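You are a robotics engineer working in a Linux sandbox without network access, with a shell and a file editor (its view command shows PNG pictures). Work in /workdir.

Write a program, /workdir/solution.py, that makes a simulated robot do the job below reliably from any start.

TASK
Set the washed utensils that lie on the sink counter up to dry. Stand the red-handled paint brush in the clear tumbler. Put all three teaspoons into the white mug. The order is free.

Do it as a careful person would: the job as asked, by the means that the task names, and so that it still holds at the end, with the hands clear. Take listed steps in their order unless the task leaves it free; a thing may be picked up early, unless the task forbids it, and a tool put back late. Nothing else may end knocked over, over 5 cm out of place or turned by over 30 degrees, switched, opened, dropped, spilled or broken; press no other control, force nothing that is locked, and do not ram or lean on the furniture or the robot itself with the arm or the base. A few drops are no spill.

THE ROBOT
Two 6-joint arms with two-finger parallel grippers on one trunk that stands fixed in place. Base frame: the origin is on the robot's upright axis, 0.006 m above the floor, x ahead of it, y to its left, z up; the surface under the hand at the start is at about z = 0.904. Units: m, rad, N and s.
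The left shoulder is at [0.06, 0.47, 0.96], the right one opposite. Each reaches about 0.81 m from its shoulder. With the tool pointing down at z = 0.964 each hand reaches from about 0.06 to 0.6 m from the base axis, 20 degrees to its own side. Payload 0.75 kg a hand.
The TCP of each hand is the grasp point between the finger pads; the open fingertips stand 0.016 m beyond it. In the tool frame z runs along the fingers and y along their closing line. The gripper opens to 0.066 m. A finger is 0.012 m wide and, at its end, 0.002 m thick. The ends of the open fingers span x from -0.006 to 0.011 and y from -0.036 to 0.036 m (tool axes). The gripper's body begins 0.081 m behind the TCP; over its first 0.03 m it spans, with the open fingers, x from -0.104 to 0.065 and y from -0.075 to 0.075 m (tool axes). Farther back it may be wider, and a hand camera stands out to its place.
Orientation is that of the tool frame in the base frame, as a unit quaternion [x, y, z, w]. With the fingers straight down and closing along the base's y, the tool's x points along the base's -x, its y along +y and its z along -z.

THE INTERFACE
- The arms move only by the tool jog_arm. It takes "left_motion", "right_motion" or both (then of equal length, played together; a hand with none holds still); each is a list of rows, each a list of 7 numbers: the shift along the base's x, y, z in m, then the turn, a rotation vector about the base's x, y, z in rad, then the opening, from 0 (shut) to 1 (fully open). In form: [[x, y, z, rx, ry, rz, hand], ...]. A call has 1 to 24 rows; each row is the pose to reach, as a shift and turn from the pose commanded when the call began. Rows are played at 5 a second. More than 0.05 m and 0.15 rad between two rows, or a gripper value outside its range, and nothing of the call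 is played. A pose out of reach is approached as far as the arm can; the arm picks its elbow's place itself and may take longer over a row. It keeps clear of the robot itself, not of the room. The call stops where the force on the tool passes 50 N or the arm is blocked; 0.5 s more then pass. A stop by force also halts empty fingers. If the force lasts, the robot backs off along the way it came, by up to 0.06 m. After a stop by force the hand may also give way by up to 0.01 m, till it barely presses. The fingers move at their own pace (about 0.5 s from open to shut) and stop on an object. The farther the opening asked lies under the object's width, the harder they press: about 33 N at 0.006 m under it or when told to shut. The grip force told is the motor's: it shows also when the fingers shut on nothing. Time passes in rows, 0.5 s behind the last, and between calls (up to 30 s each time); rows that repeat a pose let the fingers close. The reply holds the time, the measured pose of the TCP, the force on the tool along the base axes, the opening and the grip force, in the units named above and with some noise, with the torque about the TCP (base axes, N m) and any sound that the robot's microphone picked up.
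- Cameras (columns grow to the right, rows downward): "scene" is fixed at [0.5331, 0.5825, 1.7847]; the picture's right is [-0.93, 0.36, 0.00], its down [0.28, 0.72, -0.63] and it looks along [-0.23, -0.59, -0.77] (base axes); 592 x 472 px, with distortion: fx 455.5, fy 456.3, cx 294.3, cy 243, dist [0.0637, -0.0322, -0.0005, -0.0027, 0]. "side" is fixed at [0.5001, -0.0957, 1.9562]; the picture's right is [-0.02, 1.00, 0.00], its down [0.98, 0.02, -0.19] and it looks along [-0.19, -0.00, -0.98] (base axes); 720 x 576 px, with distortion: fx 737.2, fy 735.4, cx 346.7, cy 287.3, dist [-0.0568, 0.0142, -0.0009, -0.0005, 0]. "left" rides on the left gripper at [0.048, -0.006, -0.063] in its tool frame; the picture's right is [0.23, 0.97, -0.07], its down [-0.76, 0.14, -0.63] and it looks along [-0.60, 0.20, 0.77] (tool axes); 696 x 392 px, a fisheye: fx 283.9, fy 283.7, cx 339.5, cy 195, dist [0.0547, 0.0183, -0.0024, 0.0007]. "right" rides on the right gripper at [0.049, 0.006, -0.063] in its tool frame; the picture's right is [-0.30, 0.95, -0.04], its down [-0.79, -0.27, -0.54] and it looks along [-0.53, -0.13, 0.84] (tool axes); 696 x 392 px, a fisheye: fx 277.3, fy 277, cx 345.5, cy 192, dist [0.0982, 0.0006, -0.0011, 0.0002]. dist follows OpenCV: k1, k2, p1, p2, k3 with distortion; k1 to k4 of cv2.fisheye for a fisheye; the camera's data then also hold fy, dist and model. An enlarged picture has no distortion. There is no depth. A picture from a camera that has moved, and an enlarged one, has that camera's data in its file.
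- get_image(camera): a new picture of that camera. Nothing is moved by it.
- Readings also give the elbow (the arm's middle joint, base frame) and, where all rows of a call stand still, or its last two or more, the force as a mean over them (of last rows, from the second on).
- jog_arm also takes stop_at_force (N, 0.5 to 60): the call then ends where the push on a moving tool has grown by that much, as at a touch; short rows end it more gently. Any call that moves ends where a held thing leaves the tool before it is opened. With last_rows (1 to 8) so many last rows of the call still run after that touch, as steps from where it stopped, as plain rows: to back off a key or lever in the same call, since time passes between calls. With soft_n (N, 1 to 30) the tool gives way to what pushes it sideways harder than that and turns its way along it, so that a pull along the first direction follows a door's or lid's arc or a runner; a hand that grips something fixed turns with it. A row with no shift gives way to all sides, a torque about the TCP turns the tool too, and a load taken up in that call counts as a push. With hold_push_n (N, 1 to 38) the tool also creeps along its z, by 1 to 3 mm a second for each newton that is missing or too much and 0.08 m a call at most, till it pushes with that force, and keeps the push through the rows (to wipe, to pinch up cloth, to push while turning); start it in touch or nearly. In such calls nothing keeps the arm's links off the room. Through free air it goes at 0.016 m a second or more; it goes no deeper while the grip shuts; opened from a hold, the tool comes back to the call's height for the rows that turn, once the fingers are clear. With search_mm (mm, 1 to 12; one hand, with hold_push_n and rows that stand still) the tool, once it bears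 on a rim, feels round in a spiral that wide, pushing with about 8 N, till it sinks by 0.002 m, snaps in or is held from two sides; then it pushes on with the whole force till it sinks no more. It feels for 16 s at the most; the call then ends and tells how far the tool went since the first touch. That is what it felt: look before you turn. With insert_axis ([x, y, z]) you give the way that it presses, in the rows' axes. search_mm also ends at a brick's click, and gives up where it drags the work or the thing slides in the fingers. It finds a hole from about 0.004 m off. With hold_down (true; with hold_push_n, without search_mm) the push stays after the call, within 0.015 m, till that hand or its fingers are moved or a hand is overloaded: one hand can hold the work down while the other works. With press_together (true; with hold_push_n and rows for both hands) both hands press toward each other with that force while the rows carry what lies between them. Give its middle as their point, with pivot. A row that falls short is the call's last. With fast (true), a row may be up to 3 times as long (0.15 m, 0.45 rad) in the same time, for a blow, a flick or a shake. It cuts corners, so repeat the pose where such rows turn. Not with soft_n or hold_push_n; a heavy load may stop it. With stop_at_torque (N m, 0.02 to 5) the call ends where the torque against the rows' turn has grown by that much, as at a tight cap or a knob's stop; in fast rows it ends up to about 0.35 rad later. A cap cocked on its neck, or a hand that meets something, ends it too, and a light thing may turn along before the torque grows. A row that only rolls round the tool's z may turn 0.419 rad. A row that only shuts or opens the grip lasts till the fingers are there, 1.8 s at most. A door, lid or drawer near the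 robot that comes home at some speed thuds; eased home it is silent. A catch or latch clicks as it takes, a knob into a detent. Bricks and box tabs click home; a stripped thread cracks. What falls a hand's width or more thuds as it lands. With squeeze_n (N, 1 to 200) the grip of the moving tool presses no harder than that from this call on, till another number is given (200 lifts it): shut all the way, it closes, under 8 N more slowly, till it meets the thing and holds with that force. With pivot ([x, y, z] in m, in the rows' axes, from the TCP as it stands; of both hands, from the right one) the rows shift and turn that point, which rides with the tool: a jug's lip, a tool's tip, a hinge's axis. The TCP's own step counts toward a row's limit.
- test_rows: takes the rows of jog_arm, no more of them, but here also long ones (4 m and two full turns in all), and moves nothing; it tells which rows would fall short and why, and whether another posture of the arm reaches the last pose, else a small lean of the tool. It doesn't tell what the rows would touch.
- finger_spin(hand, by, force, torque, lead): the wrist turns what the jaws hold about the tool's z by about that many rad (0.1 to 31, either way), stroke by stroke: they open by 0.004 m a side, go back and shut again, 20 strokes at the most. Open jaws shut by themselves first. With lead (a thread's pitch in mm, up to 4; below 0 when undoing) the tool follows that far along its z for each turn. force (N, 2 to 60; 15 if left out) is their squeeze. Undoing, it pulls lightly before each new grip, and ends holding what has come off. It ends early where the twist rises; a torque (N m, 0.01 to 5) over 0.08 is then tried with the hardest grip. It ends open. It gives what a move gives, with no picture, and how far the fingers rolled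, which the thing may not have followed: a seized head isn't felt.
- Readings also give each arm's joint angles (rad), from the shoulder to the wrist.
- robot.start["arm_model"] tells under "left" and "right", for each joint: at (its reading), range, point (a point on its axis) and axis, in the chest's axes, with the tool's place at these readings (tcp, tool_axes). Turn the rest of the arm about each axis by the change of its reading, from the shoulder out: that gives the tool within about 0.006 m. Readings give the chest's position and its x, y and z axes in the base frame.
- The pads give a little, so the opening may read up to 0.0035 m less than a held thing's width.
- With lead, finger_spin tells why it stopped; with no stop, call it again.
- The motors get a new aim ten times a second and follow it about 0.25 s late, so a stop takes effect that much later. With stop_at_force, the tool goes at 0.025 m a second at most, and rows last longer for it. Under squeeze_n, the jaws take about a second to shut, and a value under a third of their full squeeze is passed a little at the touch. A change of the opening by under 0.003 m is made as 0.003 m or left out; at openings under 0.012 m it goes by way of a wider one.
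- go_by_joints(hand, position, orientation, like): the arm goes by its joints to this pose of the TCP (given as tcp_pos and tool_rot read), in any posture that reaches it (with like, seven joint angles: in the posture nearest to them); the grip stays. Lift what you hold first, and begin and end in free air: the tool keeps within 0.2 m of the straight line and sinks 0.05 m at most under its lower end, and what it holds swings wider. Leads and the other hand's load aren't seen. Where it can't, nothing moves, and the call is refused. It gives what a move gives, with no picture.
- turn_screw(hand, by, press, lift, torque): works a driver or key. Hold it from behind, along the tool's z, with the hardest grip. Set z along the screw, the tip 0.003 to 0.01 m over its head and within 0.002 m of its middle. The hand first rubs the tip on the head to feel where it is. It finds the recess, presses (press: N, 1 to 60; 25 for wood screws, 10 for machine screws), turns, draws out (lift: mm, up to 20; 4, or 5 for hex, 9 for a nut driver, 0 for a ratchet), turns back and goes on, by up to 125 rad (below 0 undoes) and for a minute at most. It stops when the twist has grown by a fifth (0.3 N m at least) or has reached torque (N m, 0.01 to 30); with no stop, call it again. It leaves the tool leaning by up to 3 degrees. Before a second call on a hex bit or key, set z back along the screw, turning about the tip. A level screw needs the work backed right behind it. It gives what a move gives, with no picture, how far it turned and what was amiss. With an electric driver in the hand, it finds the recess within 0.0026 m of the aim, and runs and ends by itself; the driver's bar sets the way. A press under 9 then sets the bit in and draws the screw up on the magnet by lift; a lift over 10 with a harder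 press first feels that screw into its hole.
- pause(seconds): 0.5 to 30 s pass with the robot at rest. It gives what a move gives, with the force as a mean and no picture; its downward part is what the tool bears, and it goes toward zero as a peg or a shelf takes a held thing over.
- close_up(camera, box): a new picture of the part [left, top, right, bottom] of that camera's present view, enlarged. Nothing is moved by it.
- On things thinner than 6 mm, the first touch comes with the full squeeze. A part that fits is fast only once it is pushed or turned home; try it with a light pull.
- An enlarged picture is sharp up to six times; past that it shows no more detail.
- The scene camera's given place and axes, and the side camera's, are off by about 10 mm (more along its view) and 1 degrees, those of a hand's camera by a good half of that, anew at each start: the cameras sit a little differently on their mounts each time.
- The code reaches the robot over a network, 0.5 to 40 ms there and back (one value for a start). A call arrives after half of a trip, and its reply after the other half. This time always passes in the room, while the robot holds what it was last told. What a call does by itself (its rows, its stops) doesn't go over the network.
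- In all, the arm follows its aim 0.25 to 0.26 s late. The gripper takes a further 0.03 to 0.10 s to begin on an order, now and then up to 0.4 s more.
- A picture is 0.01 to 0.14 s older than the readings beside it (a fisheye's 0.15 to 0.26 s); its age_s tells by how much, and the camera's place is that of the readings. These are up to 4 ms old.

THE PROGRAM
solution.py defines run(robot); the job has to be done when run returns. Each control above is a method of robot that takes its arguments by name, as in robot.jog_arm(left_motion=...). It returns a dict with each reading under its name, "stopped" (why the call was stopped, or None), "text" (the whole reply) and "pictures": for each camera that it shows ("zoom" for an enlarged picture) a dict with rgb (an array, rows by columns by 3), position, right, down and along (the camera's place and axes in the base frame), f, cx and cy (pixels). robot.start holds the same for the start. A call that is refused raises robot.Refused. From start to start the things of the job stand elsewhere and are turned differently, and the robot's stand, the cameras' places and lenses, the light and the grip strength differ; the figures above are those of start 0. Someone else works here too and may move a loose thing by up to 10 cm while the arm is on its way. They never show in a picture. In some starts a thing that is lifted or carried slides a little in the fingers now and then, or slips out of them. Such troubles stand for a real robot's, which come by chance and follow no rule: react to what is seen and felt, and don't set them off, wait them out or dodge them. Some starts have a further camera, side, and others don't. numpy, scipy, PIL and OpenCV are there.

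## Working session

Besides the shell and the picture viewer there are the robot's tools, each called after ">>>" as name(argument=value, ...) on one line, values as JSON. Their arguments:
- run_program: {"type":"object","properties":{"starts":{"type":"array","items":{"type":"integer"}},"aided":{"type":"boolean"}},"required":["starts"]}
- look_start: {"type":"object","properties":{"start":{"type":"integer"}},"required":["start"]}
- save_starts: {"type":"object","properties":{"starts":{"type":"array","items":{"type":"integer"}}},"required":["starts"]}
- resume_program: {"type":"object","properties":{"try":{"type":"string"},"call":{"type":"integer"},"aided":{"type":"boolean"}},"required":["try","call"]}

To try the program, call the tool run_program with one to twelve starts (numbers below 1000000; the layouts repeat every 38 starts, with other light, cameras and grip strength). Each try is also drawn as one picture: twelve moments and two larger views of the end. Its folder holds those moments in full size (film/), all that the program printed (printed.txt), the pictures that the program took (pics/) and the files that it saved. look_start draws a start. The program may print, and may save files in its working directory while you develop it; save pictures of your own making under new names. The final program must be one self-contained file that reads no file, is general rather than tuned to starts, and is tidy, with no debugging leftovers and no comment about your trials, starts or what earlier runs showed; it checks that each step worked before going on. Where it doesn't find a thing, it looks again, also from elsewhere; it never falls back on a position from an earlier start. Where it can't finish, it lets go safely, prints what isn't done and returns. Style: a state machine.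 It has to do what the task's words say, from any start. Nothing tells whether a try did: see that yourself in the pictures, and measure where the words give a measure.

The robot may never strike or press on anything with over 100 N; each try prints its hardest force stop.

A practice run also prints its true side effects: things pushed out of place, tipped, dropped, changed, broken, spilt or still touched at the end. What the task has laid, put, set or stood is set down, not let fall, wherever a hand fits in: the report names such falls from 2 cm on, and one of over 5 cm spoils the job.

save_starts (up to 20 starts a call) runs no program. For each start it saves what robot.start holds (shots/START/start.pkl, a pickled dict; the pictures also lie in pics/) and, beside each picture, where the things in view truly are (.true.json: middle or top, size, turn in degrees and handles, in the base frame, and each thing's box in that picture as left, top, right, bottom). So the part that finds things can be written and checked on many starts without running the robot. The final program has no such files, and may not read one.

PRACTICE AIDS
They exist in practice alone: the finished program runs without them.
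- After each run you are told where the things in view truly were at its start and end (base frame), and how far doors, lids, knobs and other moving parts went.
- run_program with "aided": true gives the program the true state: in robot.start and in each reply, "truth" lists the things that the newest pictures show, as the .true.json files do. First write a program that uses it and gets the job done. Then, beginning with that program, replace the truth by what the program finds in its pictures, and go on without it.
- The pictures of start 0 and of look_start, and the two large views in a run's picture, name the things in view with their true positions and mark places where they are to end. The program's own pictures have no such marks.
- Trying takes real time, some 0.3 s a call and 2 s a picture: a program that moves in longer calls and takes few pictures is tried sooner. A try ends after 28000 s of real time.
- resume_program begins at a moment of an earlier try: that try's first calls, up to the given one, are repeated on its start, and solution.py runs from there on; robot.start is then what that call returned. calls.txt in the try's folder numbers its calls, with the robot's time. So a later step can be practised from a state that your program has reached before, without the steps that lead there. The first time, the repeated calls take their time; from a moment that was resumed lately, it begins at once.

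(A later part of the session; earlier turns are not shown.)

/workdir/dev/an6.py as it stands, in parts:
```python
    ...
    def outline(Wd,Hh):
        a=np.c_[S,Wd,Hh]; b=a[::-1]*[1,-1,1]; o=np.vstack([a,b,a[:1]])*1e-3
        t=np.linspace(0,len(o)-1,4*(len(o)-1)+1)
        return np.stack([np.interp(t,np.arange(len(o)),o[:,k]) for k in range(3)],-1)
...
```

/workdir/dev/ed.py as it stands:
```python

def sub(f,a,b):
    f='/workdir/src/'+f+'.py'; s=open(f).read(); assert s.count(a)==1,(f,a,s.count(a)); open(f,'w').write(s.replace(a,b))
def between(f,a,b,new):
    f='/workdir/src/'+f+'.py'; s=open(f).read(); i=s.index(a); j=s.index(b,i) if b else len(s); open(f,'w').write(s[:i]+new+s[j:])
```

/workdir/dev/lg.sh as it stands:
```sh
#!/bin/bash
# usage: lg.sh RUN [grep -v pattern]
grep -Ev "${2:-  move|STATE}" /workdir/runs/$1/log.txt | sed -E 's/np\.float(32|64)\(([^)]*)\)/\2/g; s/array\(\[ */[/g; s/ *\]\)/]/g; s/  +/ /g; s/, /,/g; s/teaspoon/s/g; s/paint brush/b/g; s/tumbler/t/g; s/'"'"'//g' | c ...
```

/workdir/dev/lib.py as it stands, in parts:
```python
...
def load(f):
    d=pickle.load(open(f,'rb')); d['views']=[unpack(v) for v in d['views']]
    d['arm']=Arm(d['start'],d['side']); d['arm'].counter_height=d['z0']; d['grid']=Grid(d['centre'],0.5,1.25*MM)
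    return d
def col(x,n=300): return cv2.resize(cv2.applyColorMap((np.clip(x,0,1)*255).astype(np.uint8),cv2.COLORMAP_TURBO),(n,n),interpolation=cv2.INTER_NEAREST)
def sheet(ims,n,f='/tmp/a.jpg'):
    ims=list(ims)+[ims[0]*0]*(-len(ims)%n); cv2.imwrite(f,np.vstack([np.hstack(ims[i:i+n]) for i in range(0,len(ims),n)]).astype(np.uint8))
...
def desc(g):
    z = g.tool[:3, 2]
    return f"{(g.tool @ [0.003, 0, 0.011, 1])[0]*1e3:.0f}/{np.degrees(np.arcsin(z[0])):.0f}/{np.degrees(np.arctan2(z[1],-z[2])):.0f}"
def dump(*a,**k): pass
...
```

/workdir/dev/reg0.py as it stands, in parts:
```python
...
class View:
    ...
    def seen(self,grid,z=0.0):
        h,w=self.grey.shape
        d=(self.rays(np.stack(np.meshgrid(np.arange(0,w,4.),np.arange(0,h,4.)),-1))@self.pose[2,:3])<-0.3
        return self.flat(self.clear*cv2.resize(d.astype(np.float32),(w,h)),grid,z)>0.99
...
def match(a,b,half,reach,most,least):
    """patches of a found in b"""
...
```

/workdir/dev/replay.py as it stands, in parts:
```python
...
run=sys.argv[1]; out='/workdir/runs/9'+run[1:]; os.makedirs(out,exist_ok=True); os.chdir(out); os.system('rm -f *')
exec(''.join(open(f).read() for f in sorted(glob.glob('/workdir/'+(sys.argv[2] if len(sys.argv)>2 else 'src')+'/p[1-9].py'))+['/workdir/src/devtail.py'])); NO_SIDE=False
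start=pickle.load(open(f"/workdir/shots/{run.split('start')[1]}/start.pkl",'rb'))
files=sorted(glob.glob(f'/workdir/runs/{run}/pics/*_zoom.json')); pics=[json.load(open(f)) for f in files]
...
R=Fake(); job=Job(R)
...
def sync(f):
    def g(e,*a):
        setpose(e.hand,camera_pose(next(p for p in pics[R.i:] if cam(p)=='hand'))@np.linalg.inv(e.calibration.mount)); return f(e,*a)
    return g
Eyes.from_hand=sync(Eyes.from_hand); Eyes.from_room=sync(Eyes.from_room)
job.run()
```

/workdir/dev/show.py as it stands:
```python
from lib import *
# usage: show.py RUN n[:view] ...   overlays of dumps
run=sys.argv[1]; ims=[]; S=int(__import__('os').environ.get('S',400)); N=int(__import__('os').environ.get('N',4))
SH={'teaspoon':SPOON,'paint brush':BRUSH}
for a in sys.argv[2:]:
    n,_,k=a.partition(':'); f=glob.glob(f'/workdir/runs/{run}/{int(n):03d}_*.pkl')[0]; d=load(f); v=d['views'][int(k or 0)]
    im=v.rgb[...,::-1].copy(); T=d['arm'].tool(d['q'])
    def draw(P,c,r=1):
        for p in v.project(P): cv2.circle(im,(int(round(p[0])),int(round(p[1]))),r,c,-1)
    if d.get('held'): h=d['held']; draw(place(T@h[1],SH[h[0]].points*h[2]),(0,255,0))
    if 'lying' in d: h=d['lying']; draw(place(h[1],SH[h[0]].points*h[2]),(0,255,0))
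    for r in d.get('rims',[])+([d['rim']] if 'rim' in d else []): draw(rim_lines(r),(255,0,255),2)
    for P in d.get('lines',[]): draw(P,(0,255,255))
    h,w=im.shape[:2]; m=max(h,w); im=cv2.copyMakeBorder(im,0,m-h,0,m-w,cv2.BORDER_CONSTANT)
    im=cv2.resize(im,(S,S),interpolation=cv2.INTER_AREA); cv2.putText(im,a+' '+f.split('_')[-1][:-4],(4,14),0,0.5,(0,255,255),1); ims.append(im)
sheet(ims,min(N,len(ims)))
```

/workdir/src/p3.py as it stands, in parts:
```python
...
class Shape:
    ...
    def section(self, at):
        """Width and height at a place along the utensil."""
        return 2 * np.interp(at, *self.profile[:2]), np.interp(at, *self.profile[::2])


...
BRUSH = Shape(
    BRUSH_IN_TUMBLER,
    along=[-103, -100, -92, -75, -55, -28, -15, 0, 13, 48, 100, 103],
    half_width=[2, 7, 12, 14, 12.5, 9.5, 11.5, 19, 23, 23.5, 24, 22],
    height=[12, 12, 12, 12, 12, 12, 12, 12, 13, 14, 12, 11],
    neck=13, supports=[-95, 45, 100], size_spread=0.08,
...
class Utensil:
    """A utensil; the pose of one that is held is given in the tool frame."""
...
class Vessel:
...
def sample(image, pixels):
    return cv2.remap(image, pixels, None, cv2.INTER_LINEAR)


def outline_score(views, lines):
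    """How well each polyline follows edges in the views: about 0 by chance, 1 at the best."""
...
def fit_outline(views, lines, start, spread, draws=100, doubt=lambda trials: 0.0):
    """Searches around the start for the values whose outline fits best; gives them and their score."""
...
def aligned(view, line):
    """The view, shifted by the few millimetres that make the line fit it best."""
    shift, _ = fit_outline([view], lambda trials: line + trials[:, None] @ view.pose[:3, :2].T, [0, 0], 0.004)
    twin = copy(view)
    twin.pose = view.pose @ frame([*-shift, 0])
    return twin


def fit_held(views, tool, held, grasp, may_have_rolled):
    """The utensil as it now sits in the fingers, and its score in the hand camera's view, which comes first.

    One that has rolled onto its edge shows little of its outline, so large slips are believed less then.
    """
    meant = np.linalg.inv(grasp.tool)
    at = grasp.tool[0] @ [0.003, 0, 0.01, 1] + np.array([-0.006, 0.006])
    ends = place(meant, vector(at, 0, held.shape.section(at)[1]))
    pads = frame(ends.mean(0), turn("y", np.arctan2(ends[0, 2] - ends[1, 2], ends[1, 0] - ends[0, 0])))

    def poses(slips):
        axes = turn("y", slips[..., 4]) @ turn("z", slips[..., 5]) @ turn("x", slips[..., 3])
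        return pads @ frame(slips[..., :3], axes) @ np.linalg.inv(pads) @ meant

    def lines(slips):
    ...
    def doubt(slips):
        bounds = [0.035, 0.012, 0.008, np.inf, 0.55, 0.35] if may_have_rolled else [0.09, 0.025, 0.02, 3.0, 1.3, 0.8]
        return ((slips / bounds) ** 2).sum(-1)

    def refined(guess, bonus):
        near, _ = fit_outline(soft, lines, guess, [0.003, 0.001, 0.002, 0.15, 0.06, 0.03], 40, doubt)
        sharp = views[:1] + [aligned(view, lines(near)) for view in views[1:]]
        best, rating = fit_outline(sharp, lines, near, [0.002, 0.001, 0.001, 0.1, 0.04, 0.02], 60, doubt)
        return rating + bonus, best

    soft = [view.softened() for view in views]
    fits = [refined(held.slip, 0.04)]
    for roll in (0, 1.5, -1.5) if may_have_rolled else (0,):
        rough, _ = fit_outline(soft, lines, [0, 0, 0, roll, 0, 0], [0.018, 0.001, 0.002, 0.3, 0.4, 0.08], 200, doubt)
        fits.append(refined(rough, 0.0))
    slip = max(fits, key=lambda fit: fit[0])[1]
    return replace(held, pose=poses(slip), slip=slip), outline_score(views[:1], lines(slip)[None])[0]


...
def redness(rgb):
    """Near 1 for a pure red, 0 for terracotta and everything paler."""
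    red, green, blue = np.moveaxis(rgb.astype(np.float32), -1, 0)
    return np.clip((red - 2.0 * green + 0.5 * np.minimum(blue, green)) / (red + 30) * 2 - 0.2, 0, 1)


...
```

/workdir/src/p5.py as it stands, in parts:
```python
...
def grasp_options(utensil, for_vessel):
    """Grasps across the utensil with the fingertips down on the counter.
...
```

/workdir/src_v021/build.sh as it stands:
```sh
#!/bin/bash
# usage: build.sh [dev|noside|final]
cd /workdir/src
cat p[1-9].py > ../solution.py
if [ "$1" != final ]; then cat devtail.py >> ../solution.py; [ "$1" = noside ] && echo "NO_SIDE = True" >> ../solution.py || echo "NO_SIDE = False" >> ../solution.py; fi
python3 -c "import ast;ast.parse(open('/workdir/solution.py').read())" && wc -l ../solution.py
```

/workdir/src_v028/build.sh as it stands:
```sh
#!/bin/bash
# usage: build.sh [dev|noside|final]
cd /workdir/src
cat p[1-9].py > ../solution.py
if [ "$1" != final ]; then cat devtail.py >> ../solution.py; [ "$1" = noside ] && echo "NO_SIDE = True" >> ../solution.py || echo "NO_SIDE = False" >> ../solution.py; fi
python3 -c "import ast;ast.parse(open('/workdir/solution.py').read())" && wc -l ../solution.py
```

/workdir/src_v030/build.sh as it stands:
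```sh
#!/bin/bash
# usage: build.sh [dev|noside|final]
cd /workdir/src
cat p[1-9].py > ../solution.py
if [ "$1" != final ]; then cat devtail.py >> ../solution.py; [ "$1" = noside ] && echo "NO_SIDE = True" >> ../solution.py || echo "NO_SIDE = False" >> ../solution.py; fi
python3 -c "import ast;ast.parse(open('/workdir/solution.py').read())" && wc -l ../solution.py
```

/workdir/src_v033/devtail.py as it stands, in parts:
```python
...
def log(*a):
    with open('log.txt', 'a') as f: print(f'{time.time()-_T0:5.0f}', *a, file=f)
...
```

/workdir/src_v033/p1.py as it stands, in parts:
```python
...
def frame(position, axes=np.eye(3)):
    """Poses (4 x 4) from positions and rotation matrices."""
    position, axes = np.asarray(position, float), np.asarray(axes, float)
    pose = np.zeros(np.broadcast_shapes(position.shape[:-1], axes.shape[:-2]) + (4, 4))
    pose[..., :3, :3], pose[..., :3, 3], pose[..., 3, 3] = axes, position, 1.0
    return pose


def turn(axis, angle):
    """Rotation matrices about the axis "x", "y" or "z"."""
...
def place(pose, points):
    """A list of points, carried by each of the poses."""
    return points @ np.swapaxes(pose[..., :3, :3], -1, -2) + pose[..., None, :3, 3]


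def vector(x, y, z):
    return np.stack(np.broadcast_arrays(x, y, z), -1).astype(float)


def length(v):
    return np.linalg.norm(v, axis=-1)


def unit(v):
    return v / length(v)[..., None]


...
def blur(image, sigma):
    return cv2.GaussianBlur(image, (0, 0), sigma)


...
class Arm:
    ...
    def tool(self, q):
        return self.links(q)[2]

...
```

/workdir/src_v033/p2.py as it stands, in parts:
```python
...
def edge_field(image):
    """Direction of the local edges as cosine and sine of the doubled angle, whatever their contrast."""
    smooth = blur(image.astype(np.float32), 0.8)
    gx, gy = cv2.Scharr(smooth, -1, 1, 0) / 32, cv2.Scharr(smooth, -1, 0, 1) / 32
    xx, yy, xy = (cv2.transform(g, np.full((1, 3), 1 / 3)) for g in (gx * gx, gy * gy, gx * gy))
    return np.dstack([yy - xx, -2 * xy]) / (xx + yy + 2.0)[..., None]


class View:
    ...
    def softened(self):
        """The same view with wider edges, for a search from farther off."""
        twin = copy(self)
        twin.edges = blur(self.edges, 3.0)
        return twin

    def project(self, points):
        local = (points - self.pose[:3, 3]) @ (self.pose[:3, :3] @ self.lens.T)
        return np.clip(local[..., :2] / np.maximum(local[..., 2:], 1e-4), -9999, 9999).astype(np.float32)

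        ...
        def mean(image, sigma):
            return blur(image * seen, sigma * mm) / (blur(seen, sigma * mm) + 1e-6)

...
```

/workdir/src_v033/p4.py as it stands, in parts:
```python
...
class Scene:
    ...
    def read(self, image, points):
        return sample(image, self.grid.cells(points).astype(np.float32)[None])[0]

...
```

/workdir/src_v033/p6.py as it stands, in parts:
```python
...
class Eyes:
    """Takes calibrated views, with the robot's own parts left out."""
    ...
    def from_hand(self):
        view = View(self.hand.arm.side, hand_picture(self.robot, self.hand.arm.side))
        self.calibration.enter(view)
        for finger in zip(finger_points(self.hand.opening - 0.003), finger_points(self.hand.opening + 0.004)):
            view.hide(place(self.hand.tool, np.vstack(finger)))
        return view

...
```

```bash
cd /workdir/dev; sed -i "s/^start=pickle.load/run=sys.argv[1]; start=pickle.load/" replay.py; OMP_NUM_THREADS=1 timeout 570 python3 replay.py 034_start182587 2>&1 | tail -3; W=170 ./lg.sh 934_start182587 '  move|STATE|spoons' | tail -32
```

```text
    p=pics[s.i]; assert cam(p)==(camera if camera in('scene','side') else 'hand'),(files[s.i],camera)
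                        ^^^^^^^^^^^^^^^^^^^^^^^^^^^^^^^^^^^^^^^^^^^^^^^^^^^^^^^^^
AssertionError: ('/workdir/runs/034_start182587/pics/065_zoom.json', 'right')
 24 survey 1 [(b,[0.582,-0.201]),(s,[0.342,-0.064]),(s,[0.507,-0.167]),(s,[0.356,-0.263])] [] [(mug,[0.47,0.]),(other,[0.588,-0.01]),(t,[0.489,-0.292])]
 43 plans [(2.6,-23/20/0,True),(4.9,-5/-0/0,-23/20/0),(4.9,-5/-0/0,-23/20/0)]
 44 hover 2 0.71 [0.7 1.2]
 44 rim mug scene 0.66 1.00 [-1. 1.]
 44 rim mug side 0.90 0.37 [-1. 1.]
 44 rim t scene 0.50 1.00 [0. 1.]
 44 rim t side 0.81 1.00 [-0. -0.]
 44 down 3 0.64
 44 shut 6.2 0.1 tip 0.1 off [1.2 0.7 0.3]
 44 held 4 0.00 open 6.2 tip [-4. -1. 6.] roll -3
 46 held 5 0.29 open 6.2 tip [15. -1. -6.] roll 0
 46 bare 0.0
 46 laid 0.00 [0. 0.]
```

```bash
cd /workdir/dev; python3 - <<'E'
s=open('replay.py').read()
s=s.replace("job.run()","""_fh=fit_held
def fit_held(*a):
    r=_fh(*a)
    if r[1]<0.2: job.hand.readings[job.arm.side+'_opening']=0.0
    log('slip',R.n,np.array(r[0].slip)*[1e3,1e3,1e3,57,57,57],r[0].size)
    return r
job.run()""")
open('replay.py','w').write(s)
E
OMP_NUM_THREADS=1 timeout 570 python3 replay.py 034_start182587 2>&1 | tail -1; W=150 ./lg.sh 934_start182587 '  move|STATE|spoons|rim mug|rim other|shut' | tail -26
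```

```text
AssertionError: ('/workdir/runs/034_start182587/pics/058_zoom.json', 'right')
 23 survey 1 [(b,[0.582,-0.201]),(s,[0.342,-0.064]),(s,[0.507,-0.167]),(s,[0.356,-0.263])] [] [(mug,[0.47,0.]),(other,[0.588,-0.01]),(t,[0.489,-0.292]
 43 plans [(2.6,-23/20/0,True),(4.9,-5/-0/0,-23/20/0),(4.9,-5/-0/0,-23/20/0)]
 43 hover 2 0.71 [0.7 1.2]
 43 rim t scene 0.50 1.00 [0. 1.]
 43 rim t side 0.81 1.00 [-0. -0.]
 43 down 3 0.64
 44 slip 50 [-1.562 0.048 0.305 -2.763 -3.917 -0.9 ] 1.0
 44 held 4 0.00 open 0.0 tip [-4. -1. 6.] roll -3
 44 again 0.26832518
```

```bash
cd /workdir/dev; python3 - <<'E'
s=open('replay.py').read()
s=s.replace("Eyes.from_hand=sync(Eyes.from_hand); Eyes.from_room=sync(Eyes.from_room)","_fr=Eyes.from_room; Eyes.from_hand=sync(Eyes.from_hand); Eyes.from_room=sync(Eyes.from_room); Eyes.from_all=lambda e,c,r=0.15:[e.from_hand()]+_fr(e,c,r)")
open('replay.py','w').write(s)
E
OMP_NUM_THREADS=1 timeout 570 python3 replay.py 034_start182587 2>&1 | tail -1; W=150 ./lg.sh 934_start182587 '  move|STATE|spoons|rim mug|rim other|shut' | tail -30
```

```text
AssertionError: ('/workdir/runs/034_start182587/pics/234_zoom.json', 'right')
 69 slip 124 [-3.865 0.32 -0.174 0.826 -4.73 -0.107] 1.0
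 69 held 13 0.68 open 6.2 tip [0. 0. 0.] roll 1
 69 bottom 14 0.006240000000000001 [0. 0. 3.]
 84 survey 15 [(b,[0.582,-0.2]),(s,[0.507,-0.167])] [s,s] [(other,[0.588,-0.01]),(mug,[0.471,0.001]),(t,[0.49 ,-0.292])]
 87 plans [(2.5,-22/-0/0,True),(3.8,-5/-0/0,-12/20/0)]
 87 hover 16 0.70 [-1.2 0.7]
 87 rim t right 0.66 0.40 [ 2. -1.]
 88 down 17 0.68
 88 slip 170 [-1.303 0.62 -0.82 -2.594 1.434 -0.11 ] 1.0
 88 held 18 0.75 open 6.2 tip [-2. 1. -3.] roll -3
 88 carry (1.0,[0.031,-0.294,-0.955])
 89 slip 175 [-2.898 -0.319 -0.465 1.098 -2.983 0.529] 1.0
 89 held 19 0.70 open 6.2 tip [-1. -1. 8.] roll 1
 89 carry (0.7,[-0.031,-0.294,-0.955])
 89 slip 179 [-4.248 0.42 -0.557 2.435 -3.765 -0.285] 1.0
 89 held 20 0.67 open 6.2 tip [-1. -1. 1.] roll 2
 90 bottom 21 0.006240000000000001 [ 0. -0. 2.]
 104 survey 22 [(b,[0.582,-0.201])] [s,s] [(other,[0.589,-0.01]),(mug,[0.468,-0.013]),(t,[0.489,-0.293])]
 105 plans [(3.0,30/20/0,29/-20/0),(9.5,28/10/-14,True)]
 106 hover 23 0.69 [-0.2 -1.4]
 106 rim t scene 0.67 0.65 [0. 3.]
 106 rim t side 0.81 0.54 [-1. 4.]
 106 down 24 0.56
 107 slip 228 [ 2.144 0.213 -1.449 0.738 -2.3 1.243] 1.0448576563204721
 107 held 25 0.68 open 48.5 tip [-0. -3. 7.] roll -1
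 109 NOROUTE 26
 110 NOROUTE 27
 112 slip 233 [ 2.151 0.898 -2.661 3.782 -4.765 0.645] 1.0448576563204721
 112 held 28 0.52 open 48.5 tip [2. 2. 7.] roll -4
 112 bare 0.04
```

```bash
cd /workdir/dev; sed 's/^job.run()/Scene.still_bare=lambda *a: False\njob.run()/' replay.py > /tmp/replay2.py; OMP_NUM_THREADS=1 timeout 570 python3 /tmp/replay2.py 034_start182587 2>&1 | tail -1; W=150 ./lg.sh 934_start182587 '  move|STATE|spoons|rim mug|rim other|shut' | sed -n '/held 28/,$p' | head -20; S=420 N=3 python3 show.py 934_start182587 30 30:1 30:2 31 31:1 31:2
```

```text
Not done: 1 x paint brush not in the tumbler
 113 held 28 0.52 open 48.5 tip [2. 2. 7.] roll -4
 128 survey 29 [] [s] [(other,[0.588,-0.01]),(mug,[0.468,-0.013]),(t,[0.489,-0.293])]
 128 carry (7.5,[-0.092,-0.462,0.882])
 129 slip 256 [ 4.755 0.747 -0.214 12.47 -7.887 -1.221] 1.0448576563204721
 129 held 30 0.46 open 48.5 tip [-2. 5. 6.] roll -13
 129 bottom 31 0.04851124832916478 [62. 40. -5.]
 129 rim t side 0.83 0.61 [6. 1.]
 144 survey 32 [(b,[0.558,-0.361])] [s,s] [(other,[0.588,-0.009]),(mug,[0.468,-0.013]),(t,[0.495,-0.293])]
 145 NOPLAN 33
 160 survey 34 [(b,[0.558,-0.361])] [s,s] [(other,[0.588,-0.01]),(mug,[0.469,-0.013]),(t,[0.495,-0.293])]
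 161 NOPLAN 35
 176 survey 36 [(b,[0.558,-0.36])] [s,s] [(other,[0.588,-0.01]),(mug,[0.468,-0.013]),(t,[0.494,-0.293])]
 177 NOPLAN 37
 192 survey 38 [(b,[0.557,-0.36])] [s,s,s] [(other,[0.588,-0.01]),(mug,[0.469,-0.013]),(t,[0.494,-0.292])]
 193 NOPLAN 39
```

View /tmp/a.jpg

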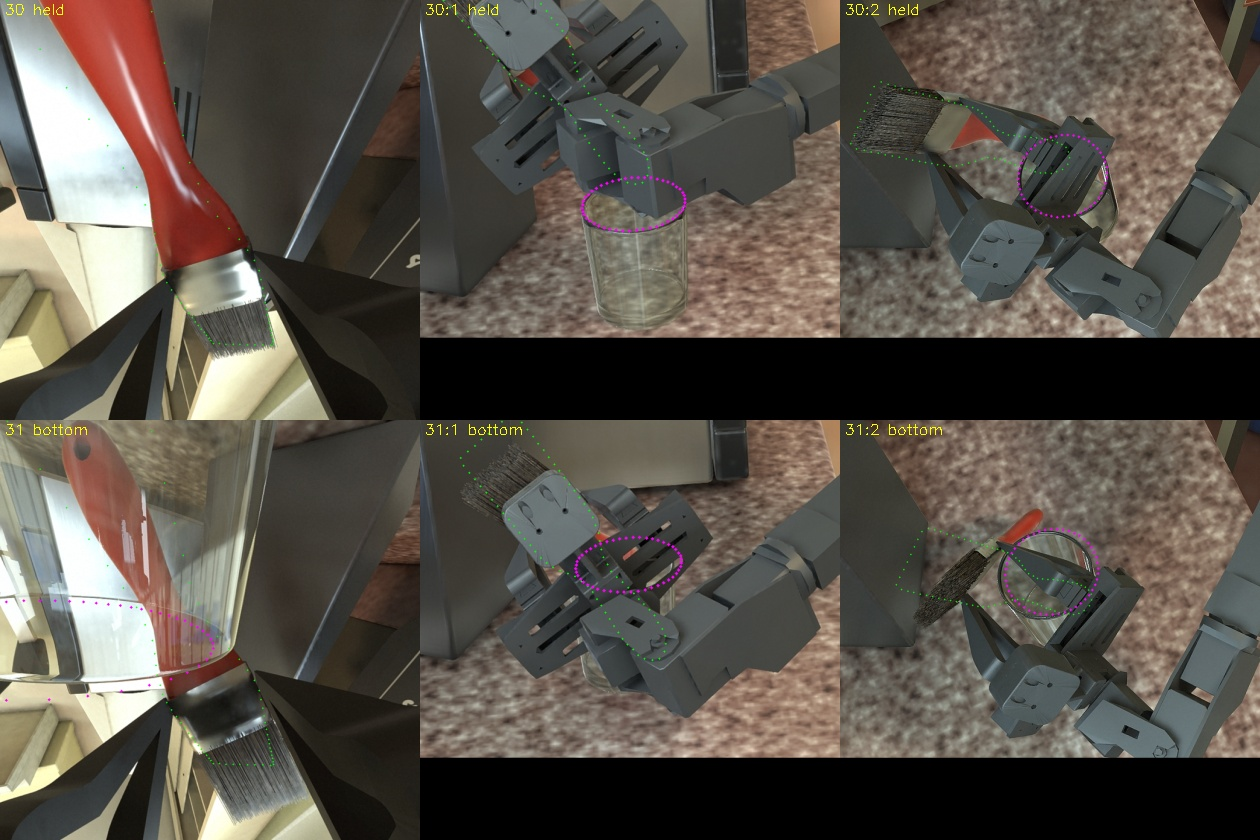

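```bash
cd /workdir/dev; cat > t60.py <<'E'
from lib import *
def red(view):
    t=copy(view); r=(255*redness(view.rgb))[...,None].repeat(3,-1)
    t.edges=blur(edge_field(r*0.15),1.0)*view.clear[...,None]; return t
ims=[]
for n in (25,28,30,31):
    d=load(glob.glob(f'/workdir/runs/934_start182587/{n:03d}_*.pkl')[0]); T=d['arm'].tool(d['q']); _,P,size=d['held'][:3]; V=d['views']
    pads=frame([0.003,0,0.01])
    def poses(s): return pads@frame(s[...,:3],turn('y',s[...,4])@turn('z',s[...,5])@turn('x',s[...,3]))@np.linalg.inv(pads)@P
    lines=lambda s: place(T@poses(s),BRUSH.points*size)
    res=[]
    for p in np.arange(-0.9,0.5,0.15):
        g,_=fit_outline([V[0].softened()],lines,[0,0,0,0,p,0],[0.015,0.002,0.004,0.3,0.15,0.1],150)
        res.append(fit_outline(V[:1],lines,g,[0.003,0.001,0.002,0.1,0.05,0.03],100))
    res.sort(key=lambda r:-r[1])
    rim=d.get('rim') if 'rim' in d else d['rims'][-1]
    tip=lambda s: place(T@poses(s),BRUSH.tip[None]*size)[0]
    print(n,'as fitted',outline_score(V[:1],lines(np.zeros((1,6)))),((tip(np.zeros(6))-rim[:3])*1e3).round())
    for s,sc in res[:2]: print('   ',round(float(sc),2),(s*[1e3,1e3,1e3,57,57,57]).round(),((tip(s)-rim[:3])*1e3).round())
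    im=V[0].rgb[...,::-1].copy()
    for p in V[0].project(lines(res[0][0])): cv2.circle(im,(int(p[0]),int(p[1])),2,(0,255,0),-1)
    ims+=[cv2.resize(im,(300,300)),col(redness(V[0].rgb))]
sheet(ims[::2]+ims[1::2],4)
E
OMP_NUM_THREADS=1 python3 t60.py
```

```text
25 as fitted [0.68] [ 64. -26. -65.]
    0.69 [-0. -0.  0.  0.  0.  0.] [ 64. -25. -65.]
    0.69 [-0. -0.  0. -0.  0.  0.] [ 64. -25. -65.]
28 as fitted [0.521] [ 39. 207. -51.]
    0.67 [-1.  1. -5. -3. -9. -2.] [ 35. 212. -66.]
    0.6 [  1.  -2.   1.  -3. -13.  -2.] [ 32. 214. -82.]
30 as fitted [0.462] [-7. -5. 17.]
    0.67 [  9.  -1.   9.   3. -12.  -2.] [  1. -42.   9.]
    0.66 [  8.  -1.   8.   3. -11.  -2.] [  1. -39.  10.]
31 as fitted [0.173] [-16.  -0. -80.]
    0.57 [ -1.   1.  -1.  -3. -26.  -7.] [ -3. -58. -69.]
    0.55 [-18.  -0.  -4.  18. -61.   5.] [ 82. -89. -32.]
```

View /tmp/a.jpg

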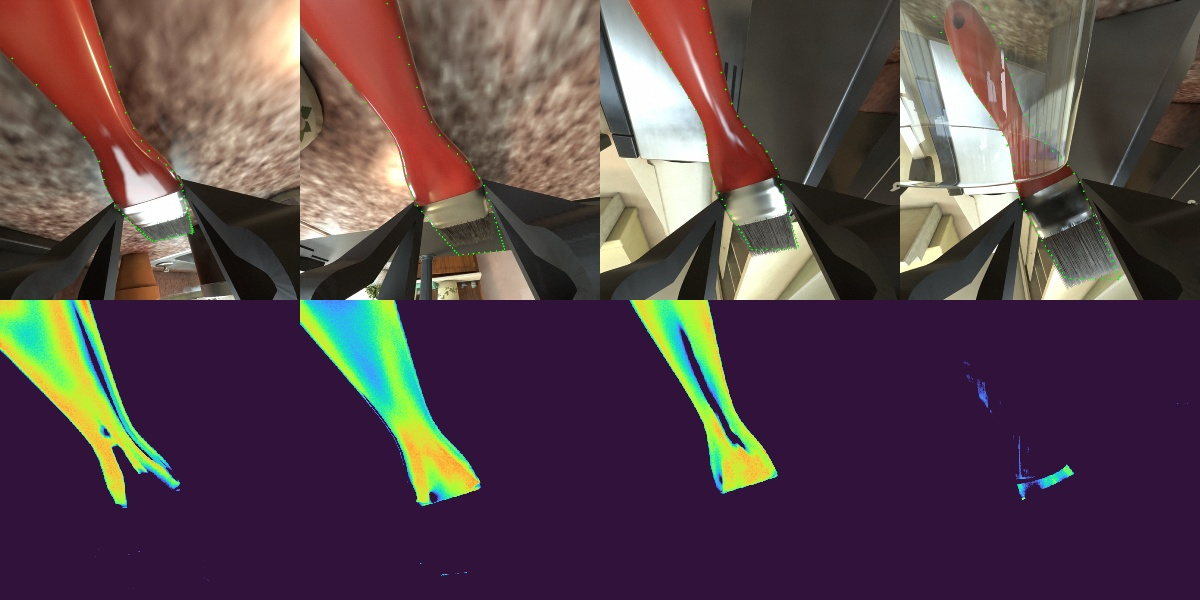

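```bash
cd /workdir/dev; cat t40.py | head -20; cat > t61.py <<'E'
# collect brush held/bottom dumps with the grasp that was planned
from lib import *
import re
out=[]
opts=None
for run in sorted(glob.glob('/workdir/runs/*_start*')):
    k=int(run.split('/')[-1][:3])
    if k<21 or not glob.glob(run+'/log.txt'): continue
    g=None
    for l in open(run+'/log.txt'):
        m=re.search(r"plans \[\([\d.]+, '([^']+)'",l)
        if m: g=m.group(1)
        m=re.match(r"\s*\d+ (held|bottom) (\d+) ",l)
        if m:
            f=glob.glob(run+f'/{int(m.group(2)):03d}_*.pkl')[0]; d=pickle.load(open(f,'rb'))
            if d['held'][0]=='paint brush' and d['opening']>0.01:
                out.append(dict(f=f,kind=m.group(1),g=g,truth=[t for t in d['truth'] or [] if 'brush' in t['name']]))
pickle.dump(out,open('/tmp/bh.pkl','wb')); print(len(out),sum(o['kind']=='bottom' for o in out),sum(bool(o['truth']) for o in out)); print([o['truth'] for o in out if o['truth'] and o['kind']=='bottom'][-1])
import collections; print(collections.Counter(o['g'] for o in out))
E
timeout 570 python3 t61.py
```

```text
import pickle,glob,sys,numpy as np,re,os
np.set_printoptions(precision=1,suppress=True,linewidth=200)
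def things(d):
    T=d['truth'] or []
    if isinstance(T,dict): T=[t for v in T.values() for t in v]
    return {t['name']:t for t in T}
def geo(T):
    b,t=T['paint brush'],T['tumbler']
    y,e=np.radians([b['yaw'],b['tilt']]); d=np.array([np.cos(e)*np.cos(y),np.cos(e)*np.sin(y),np.sin(e)])
    h=np.array(b['centre'])-b['handles'][0]; h/=np.linalg.norm(h)
    if np.linalg.norm(h-d)>0.03: d=h
    L=b['size'][0]; tip=np.array(b['centre'])-L/2*d; w=d*[1,1,0]; w/=np.linalg.norm(w)
    z0=t['foot_top_z'][0]; H=t['foot_top_z'][1]-z0
    off=(tip-t['centre'])@w; lean=np.arccos(d[2])
    return np.array([np.degrees(lean),off*1e3,(off+(z0+H-tip[2])*np.tan(lean))*1e3,(tip-t['centre'])@np.cross([0,0,1],w)*1e3,(tip[2]-z0)*1e3]),np.array(t['size'])*1e3,L*1e3,np.array(t['centre'])
rows=[]
for run in sorted(sum((glob.glob('/workdir/runs/'+a) for a in sys.argv[1:]),[])):
    fs=sorted(glob.glob(run+'/*.pkl')); bs=[i for i,f in enumerate(fs) if f.endswith(os.environ.get('K','bottom')+'.pkl')]
    if not bs: continue
    d=pickle.load(open(fs[bs[-1]],'rb'))
202 53 198
[{'name': 'paint brush', 'centre': [0.455, -0.308, 1.017], 'size': [0.203, 0.047, 0.015], 'yaw': 37.0, 'tilt': 55, 'foot_top_z': [0.928, 1.106], 'handles': [[0.428, -0.328, 0.968]]}]
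Counter({'28/-20/0': 40, '29/-20/0': 31, '28/-10/0': 14, '28/0/0': 14, '29/-10/0': 13, '29/0/0': 12, '30/20/0': 8, '30/0/7': 8, '30/-10/0': 7, '29/-10/-7': 6, '29/0/7': 6, '27/-20/0': 6, '-28/10/-14': 4, '27/-10/0': 4, '29/0/-7': 3, '29/10/7': 3, '28/0/7': 3, '30/-10/-7': 3, '30/0/-7': 3, '29/10/-7': 2, '-28/0/0': 2, '-28/0/-21': 2, '-28/0/-14': 2, '-27/10/-7': 2, '28/10/-7': 2, '-29/-20/7': 2})
```

```bash
cd /workdir/dev; cat > /tmp/e.py <<'E'
from ed import *
sub('p3','''        return pads @ frame(slips[..., :3], axes) @ np.linalg.inv(pads) @ meant
''','''        return pads @ frame([0, 0, 0], axes) @ frame(slips[..., :3]) @ np.linalg.inv(pads) @ meant
''')
sub('p3','''    for roll in (0, 1.5, -1.5) if may_have_rolled else (0,):
        rough, _ = fit_outline(soft, lines, [0, 0, 0, roll, 0, 0], [0.018, 0.001, 0.002, 0.3, 0.4, 0.08], 200, doubt)
''','''    for turned in [(0, 0), (1.5, 0), (-1.5, 0)] if may_have_rolled else [(0, 0), (0, 0.4), (0, -0.4)]:
        rough, _ = fit_outline(soft, lines, [0, 0, 0, *turned, 0], [0.018, 0.001, 0.002, 0.3, 0.4, 0.08], 200, doubt)
''')
E
PYTHONPATH=. python3 /tmp/e.py
cat > t62.py <<'E'
from lib import *
from multiprocessing import Pool
import itertools
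D=pickle.load(open('/tmp/bh.pkl','rb'))
def seq(items):
    out=[]; held=None
    for o in items:
        d=load(o['f']); T=d['arm'].tool(d['q']); _,P,size=d['held'][:3]
        if held is None:
            u=Utensil(BRUSH,np.eye(4),size); gs=[g for g in grasp_options(u,False) if desc(g).replace('-0','0')==o['g'].replace('-0','0')]
            if not gs: return []
            g=min(gs,key=lambda g:np.abs(g.tool@P-np.eye(4)).sum()); held=replace(u,pose=np.linalg.inv(g.tool))
        t=time.process_time(); seen,sc=fit_held(d['views'],T,held,g,d['opening']<0.75*g.width); t=time.process_time()-t
        if sc>0.45 and o['kind']=='held': held=seen
        old=replace(held,pose=P); e=[np.nan]*2
        if o['truth']:
            b=o['truth'][0]; y,el=np.radians([b['yaw'],b['tilt']]); v=np.array([np.cos(el)*np.cos(y),np.cos(el)*np.sin(y),np.sin(el)]); h=unit(np.array(b['centre'])-b['handles'][0])
            if length(h-v)>0.03: v=h
            e=[length((T@x.pose)[:3,0]-v)*57.3 for x in (old,seen)]
        rim=d['rim'] if 'rim' in d else d['rims'][-1]
        tip=place(T,seen.tip[None])[0]
        out.append((o['f'][14:-4],o['kind'],outline_score(d['views'][:1],place(T,old.points)[None])[0],sc,*e,length((tip-rim[:3])[:2])*1e3,tip[2]*1e3,t))
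    return out
G=[list(v) for k,v in itertools.groupby(D,lambda o:(o['f'].split('/')[3],o['g']))]
with Pool(2) as p: R=sum(p.map(seq,G,1),[])
np.set_printoptions(precision=2)
for kind in ('held','bottom'):
    A=np.array([r[2:] for r in R if r[1]==kind and r[0][0]!='9']); print(kind,len(A),'score old,new, err old,new, tip off, tip z, cpu'); print(np.nanpercentile(A,[0,5,50,95,100],axis=0))
for r in R:
    if r[0][0]=='9' or r[5]>6 or r[3]<(0.52 if r[1]=='held' else 0.4) or r[1]=='bottom' and r[6]>32: print(r[0],np.array(r[2:-1]))
E
OMP_NUM_THREADS=1 timeout 570 python3 t62.py 2>&1 | head -50
```

```text
held 146 score old,new, err old,new, tip off, tip z, cpu
[[  0.28   0.17   0.04   0.08   0.61  19.37   0.28]
 [  0.49   0.49   0.42   0.33   4.65  24.32   0.3 ]
 [  0.65   0.65   1.78   1.64  74.72  52.19   0.41]
 [  0.75   0.75   4.43   3.84 385.76 115.91   0.48]
 [  0.79   0.78  34.77   8.22 470.53 123.2    0.51]]
bottom 52 score old,new, err old,new, tip off, tip z, cpu
[[-0.03  0.36  0.35  0.31 15.39  5.43  0.28]
 [ 0.33  0.53  0.69  0.63 16.23  7.49  0.28]
 [ 0.54  0.61  1.93  1.58 22.31 13.59  0.42]
 [ 0.68  0.72  4.39  4.1  27.63 20.16  0.48]
 [ 0.72  0.75 42.11 39.56 36.72 25.88  0.5 ]]
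024_start45/023_held [  0.66   0.5    2.6    0.95 342.72  32.87]
028_start17/005_held [  0.51   0.47   3.77   4.02   5.27 100.11]
028_start23/003_held [  0.28   0.17  34.77   3.34 135.73  34.26]
028_start23/004_held [  0.42   0.37  31.21   1.01   4.37 111.34]
028_start23/005_bottom [-0.03  0.36 42.11 39.56 36.72  9.91]
028_start31/006_held [  0.39   0.29   6.19   8.22 470.53  43.22]
028_start31/007_held [  0.45   0.49   5.43   4.67 468.51  43.52]
028_start31/012_held [  0.39   0.4    1.27   2.48 469.94  38.27]
030_start4/037_held [  0.5    0.51   1.15   1.21  11.83 110.07]
031_start111/022_held [ 0.45  0.45  2.77  2.7  65.82 34.01]
031_start96/036_held [  0.5    0.49   0.71   0.8    4.08 105.14]
032_start93/038_held [  0.48   0.51   2.39   1.77  15.04 123.2 ]
934_start182587/025_held [ 0.68  0.68   nan   nan 69.09 25.92]
934_start182587/028_held [  0.52   0.52    nan    nan 209.54  37.8 ]
934_start182587/030_held [  0.46   0.46    nan    nan   7.9  110.08]
934_start182587/031_bottom [ 0.17  0.41   nan   nan 14.52 10.2 ]
```

```bash
cd /workdir/dev; cat > t63.py <<'E'
from lib import *
np.set_printoptions(precision=2)
ims=[]
for n in (28,30,31):
    d=load(glob.glob(f'/workdir/runs/934_start182587/{n:03d}_*.pkl')[0]); T=d['arm'].tool(d['q']); _,P,size=d['held'][:3]; V=d['views']
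    u=Utensil(BRUSH,np.eye(4),size); g=min([g for g in grasp_options(u,False) if desc(g)=='30/20/0'],key=lambda g:np.abs(g.tool@P-np.eye(4)).sum())
    meant=np.linalg.inv(g.tool); at=g.tool[0]@[0.003,0,0.01,1]+np.array([-0.006,0.006]); ends=place(meant,vector(at,0,BRUSH.section(at)[1]))
    pads=frame(ends.mean(0),turn("y",np.arctan2(ends[0,2]-ends[1,2],ends[1,0]-ends[0,0])))
    def poses(s): return pads@frame([0,0,0],turn('y',s[...,4])@turn('z',s[...,5])@turn('x',s[...,3]))@frame(s[...,:3])@np.linalg.inv(pads)@meant
    lines=lambda s: place(T@poses(s),BRUSH.points*size)
    for W in (V[:1],V):
        res=[]
        for p in np.arange(-1.0,0.3,0.15):
            a,_=fit_outline([v.softened() for v in W],lines,[0,0,0,0,p,0],[0.02,0.002,0.006,0.3,0.15,0.1],150)
            S=W[:1]+[aligned(v,lines(a)) for v in W[1:]]
            res.append(fit_outline(S,lines,a,[0.003,0.001,0.002,0.1,0.05,0.03],100))
        res.sort(key=lambda r:-r[1])
        for s,sc in res[:2]: print(n,len(W),round(float(sc),2),(s*[1e3,1e3,1e3,57,57,57]).round(),np.array([outline_score([v if v is V[0] else aligned(v,lines(s))],lines(s)[None])[0] for v in V]),np.array([sample(v.clear,v.project(lines(s))[None]).mean() for v in V]))
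print(pads[:3,3]*1e3)
E
OMP_NUM_THREADS=1 python3 t63.py
```

```text
28 1 0.66 [  2.   2.   2.   5. -14.   4.] [0.66 0.28 0.7 ] [0.55 0.81 0.46]
28 1 0.6 [ 4.  3. -1.  6. -8.  2.] [0.6  0.39 0.67] [0.53 0.81 0.47]
28 3 0.6 [ 2.  0. -4.  3. -5.  1.] [0.53 0.57 0.77] [0.56 0.85 0.51]
28 3 0.6 [ 2.  1. -4.  3. -5.  1.] [0.53 0.56 0.75] [0.54 0.85 0.51]
30 1 0.67 [ -4.  -0.  -9.  -1. -22.   0.] [0.67 0.24 0.5 ] [0.68 0.14 0.53]
30 1 0.67 [ -3.  -0.  -9.   0. -22.   0.] [0.67 0.25 0.46] [0.68 0.13 0.53]
30 3 0.59 [ -2.   1. -10.  -5. -20.   0.] [0.66 0.25 0.52] [0.67 0.12 0.54]
30 3 0.58 [ -2.  -1.  -9.   1. -21.   0.] [0.65 0.25 0.51] [0.7  0.16 0.53]
31 1 0.59 [  3.  -0.  -5.   7. -35.   7.] [0.59 0.14 0.25] [0.7  0.23 0.74]
31 1 0.52 [  3.  -1.   4.  10. -68.  -4.] [0.52 0.03 0.06] [0.68 0.08 0.67]
31 3 0.47 [ -1.   1.  -6.  -7. -47.   3.] [0.33 0.12 0.6 ] [0.79 0.07 0.79]
31 3 0.46 [ -6.   2.  -4.  -7. -44.   1.] [0.31 0.12 0.62] [0.74 0.06 0.75]
[0.91 0.   4.25]
```

```bash
cd /workdir/dev; cat > /tmp/e.py <<'E'
from ed import *
sub('p3','''    One that has rolled onto its edge shows little of its outline, so large slips are believed less then.
    """
    meant = np.linalg.inv(grasp.tool)
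''','''    Large slips are believed more for the brush, whose outline is hard to mistake, and less for what
    has rolled onto its edge and shows little of its outline.
    """
    meant, leeway = np.linalg.inv(grasp.tool), 3 if held.shape is BRUSH else 1
''')
sub('p3','return ((slips / bounds) ** 2).sum(-1)','return ((slips / bounds / leeway) ** 2).sum(-1)')
sub('p3','''    soft = [view.softened() for view in views]
    fits = [refined(held.slip, 0.04)]
''','''    soft, spread = [view.softened() for view in views], [0.018, 0.001, 0.002 * leeway, 0.3, 0.4, 0.08]
    fits = [refined(held.slip, 0.04 / leeway)]
''')
sub('p3','[0, 0, 0, *turned, 0], [0.018, 0.001, 0.002, 0.3, 0.4, 0.08], 200, doubt)','[0, 0, 0, *turned, 0], spread, 200, doubt)')
E
PYTHONPATH=. python3 /tmp/e.py; OMP_NUM_THREADS=1 timeout 570 python3 t62.py 2>&1 | head -50
```

```text
held 146 score old,new, err old,new, tip off, tip z, cpu
[[  0.28   0.32   0.04   0.05   0.44  14.7    0.3 ]
 [  0.49   0.49   0.42   0.44   4.55  21.96   0.31]
 [  0.65   0.67   1.78   1.88  74.73  53.34   0.41]
 [  0.75   0.75   4.43   5.   386.78 116.63   0.48]
 [  0.79   0.77  34.77  15.17 469.04 128.58   0.52]]
bottom 52 score old,new, err old,new, tip off, tip z, cpu
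[[-0.03  0.39  0.35  0.13 14.56  5.22  0.29]
 [ 0.33  0.53  0.69  0.56 15.61  6.89  0.31]
 [ 0.54  0.63  1.93  1.89 21.85 13.4   0.43]
 [ 0.68  0.73  4.39  4.15 27.31 21.01  0.48]
 [ 0.72  0.78 42.11 29.93 45.42 29.33  0.5 ]]
021_start64/027_held [  0.61   0.5    3.22   1.95  15.35 103.22]
024_start38/018_held [ 0.63  0.5   2.2   0.98 63.85 32.11]
024_start38/019_held [ 0.6   0.73  2.41  7.83 97.64 54.89]
028_start17/005_held [ 0.51  0.49  3.77  3.82  7.51 99.84]
028_start23/003_held [  0.28   0.37  34.77   8.2  131.9   15.82]
028_start23/004_held [  0.42   0.4   31.21  15.17  38.05 123.53]
028_start23/005_bottom [-0.03  0.39 42.11 29.93 45.42 29.33]
028_start31/004_held [  0.42   0.43   2.75   2.61 463.65  56.99]
028_start31/006_held [  0.39   0.48   6.19   4.92 467.37  36.29]
028_start31/007_held [  0.45   0.5    5.43   5.51 469.04  44.26]
028_start31/012_held [  0.39   0.49   1.27   4.94 468.64  40.19]
030_start4/037_held [  0.5    0.51   1.15   1.21  11.84 109.93]
030_start46/036_held [  0.72   0.75   2.27   7.68 141.18  14.7 ]
031_start96/036_held [  0.5    0.48   0.71   0.63   4.38 105.44]
032_start93/038_held [  0.48   0.32   2.39   3.68  12.82 128.58]
934_start182587/025_held [ 0.68  0.68   nan   nan 69.49 24.83]
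934_start182587/028_held [  0.52   0.53    nan    nan 210.66  39.07]
934_start182587/030_held [  0.46   0.64    nan    nan  40.9  102.17]
934_start182587/031_bottom [ 0.17  0.29   nan   nan 82.4  22.94]
```

```bash
cd /workdir && ls && md5sum solution.py && wc -l solution.py src/p*.py && cat src/build.sh && ls -d src_* && diff -r src src_v033 | head -120
```

```text
dev
pics
runs
shots
solution.py
src
src_v021
src_v028
src_v030
src_v033
start0
tab.py
tab.txt
tab2.py
b29485b7b40edd4c6ec47ac824c9f793  solution.py
  1751 solution.py
   197 src/p1.py
   174 src/p2.py
   342 src/p3.py
   263 src/p4.py
   256 src/p5.py
   156 src/p6.py
   379 src/p7.py
  3518 total
#!/bin/bash
# usage: build.sh [dev|noside|final]
cd /workdir/src
if [ "$1" = final ]; then cat p[1-9].py | grep -vE '^\s*(if .*: )?log\(' > ../solution.py
else cat p[1-9].py devtail.py > ../solution.py; [ "$1" = noside ] && echo "NO_SIDE = True" >> ../solution.py || echo "NO_SIDE = False" >> ../solution.py; fi
python3 -c "import ast;ast.parse(open('/workdir/solution.py').read())" && wc -l ../solution.py
src_v021
src_v028
src_v030
src_v033
diff -r src/p3.py src_v033/p3.py
182,183c182
<     Large slips are believed more for the brush, whose outline is hard to mistake, and less for what
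<     has rolled onto its edge and shows little of its outline.
---
>     One that has rolled onto its edge shows little of its outline, so large slips are believed less then.
185c184
<     meant, leeway = np.linalg.inv(grasp.tool), 3 if held.shape is BRUSH else 1
---
>     meant = np.linalg.inv(grasp.tool)
192c191
<         return pads @ frame([0, 0, 0], axes) @ frame(slips[..., :3]) @ np.linalg.inv(pads) @ meant
---
>         return pads @ frame(slips[..., :3], axes) @ np.linalg.inv(pads) @ meant
199c198
<         return ((slips / bounds / leeway) ** 2).sum(-1)
---
>         return ((slips / bounds) ** 2).sum(-1)
207,210c206,209
<     soft, spread = [view.softened() for view in views], [0.018, 0.001, 0.002 * leeway, 0.3, 0.4, 0.08]
<     fits = [refined(held.slip, 0.04 / leeway)]
<     for turned in [(0, 0), (1.5, 0), (-1.5, 0)] if may_have_rolled else [(0, 0), (0, 0.4), (0, -0.4)]:
<         rough, _ = fit_outline(soft, lines, [0, 0, 0, *turned, 0], spread, 200, doubt)
---
>     soft = [view.softened() for view in views]
>     fits = [refined(held.slip, 0.04)]
>     for roll in (0, 1.5, -1.5) if may_have_rolled else (0,):
>         rough, _ = fit_outline(soft, lines, [0, 0, 0, roll, 0, 0], [0.018, 0.001, 0.002, 0.3, 0.4, 0.08], 200, doubt)
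```

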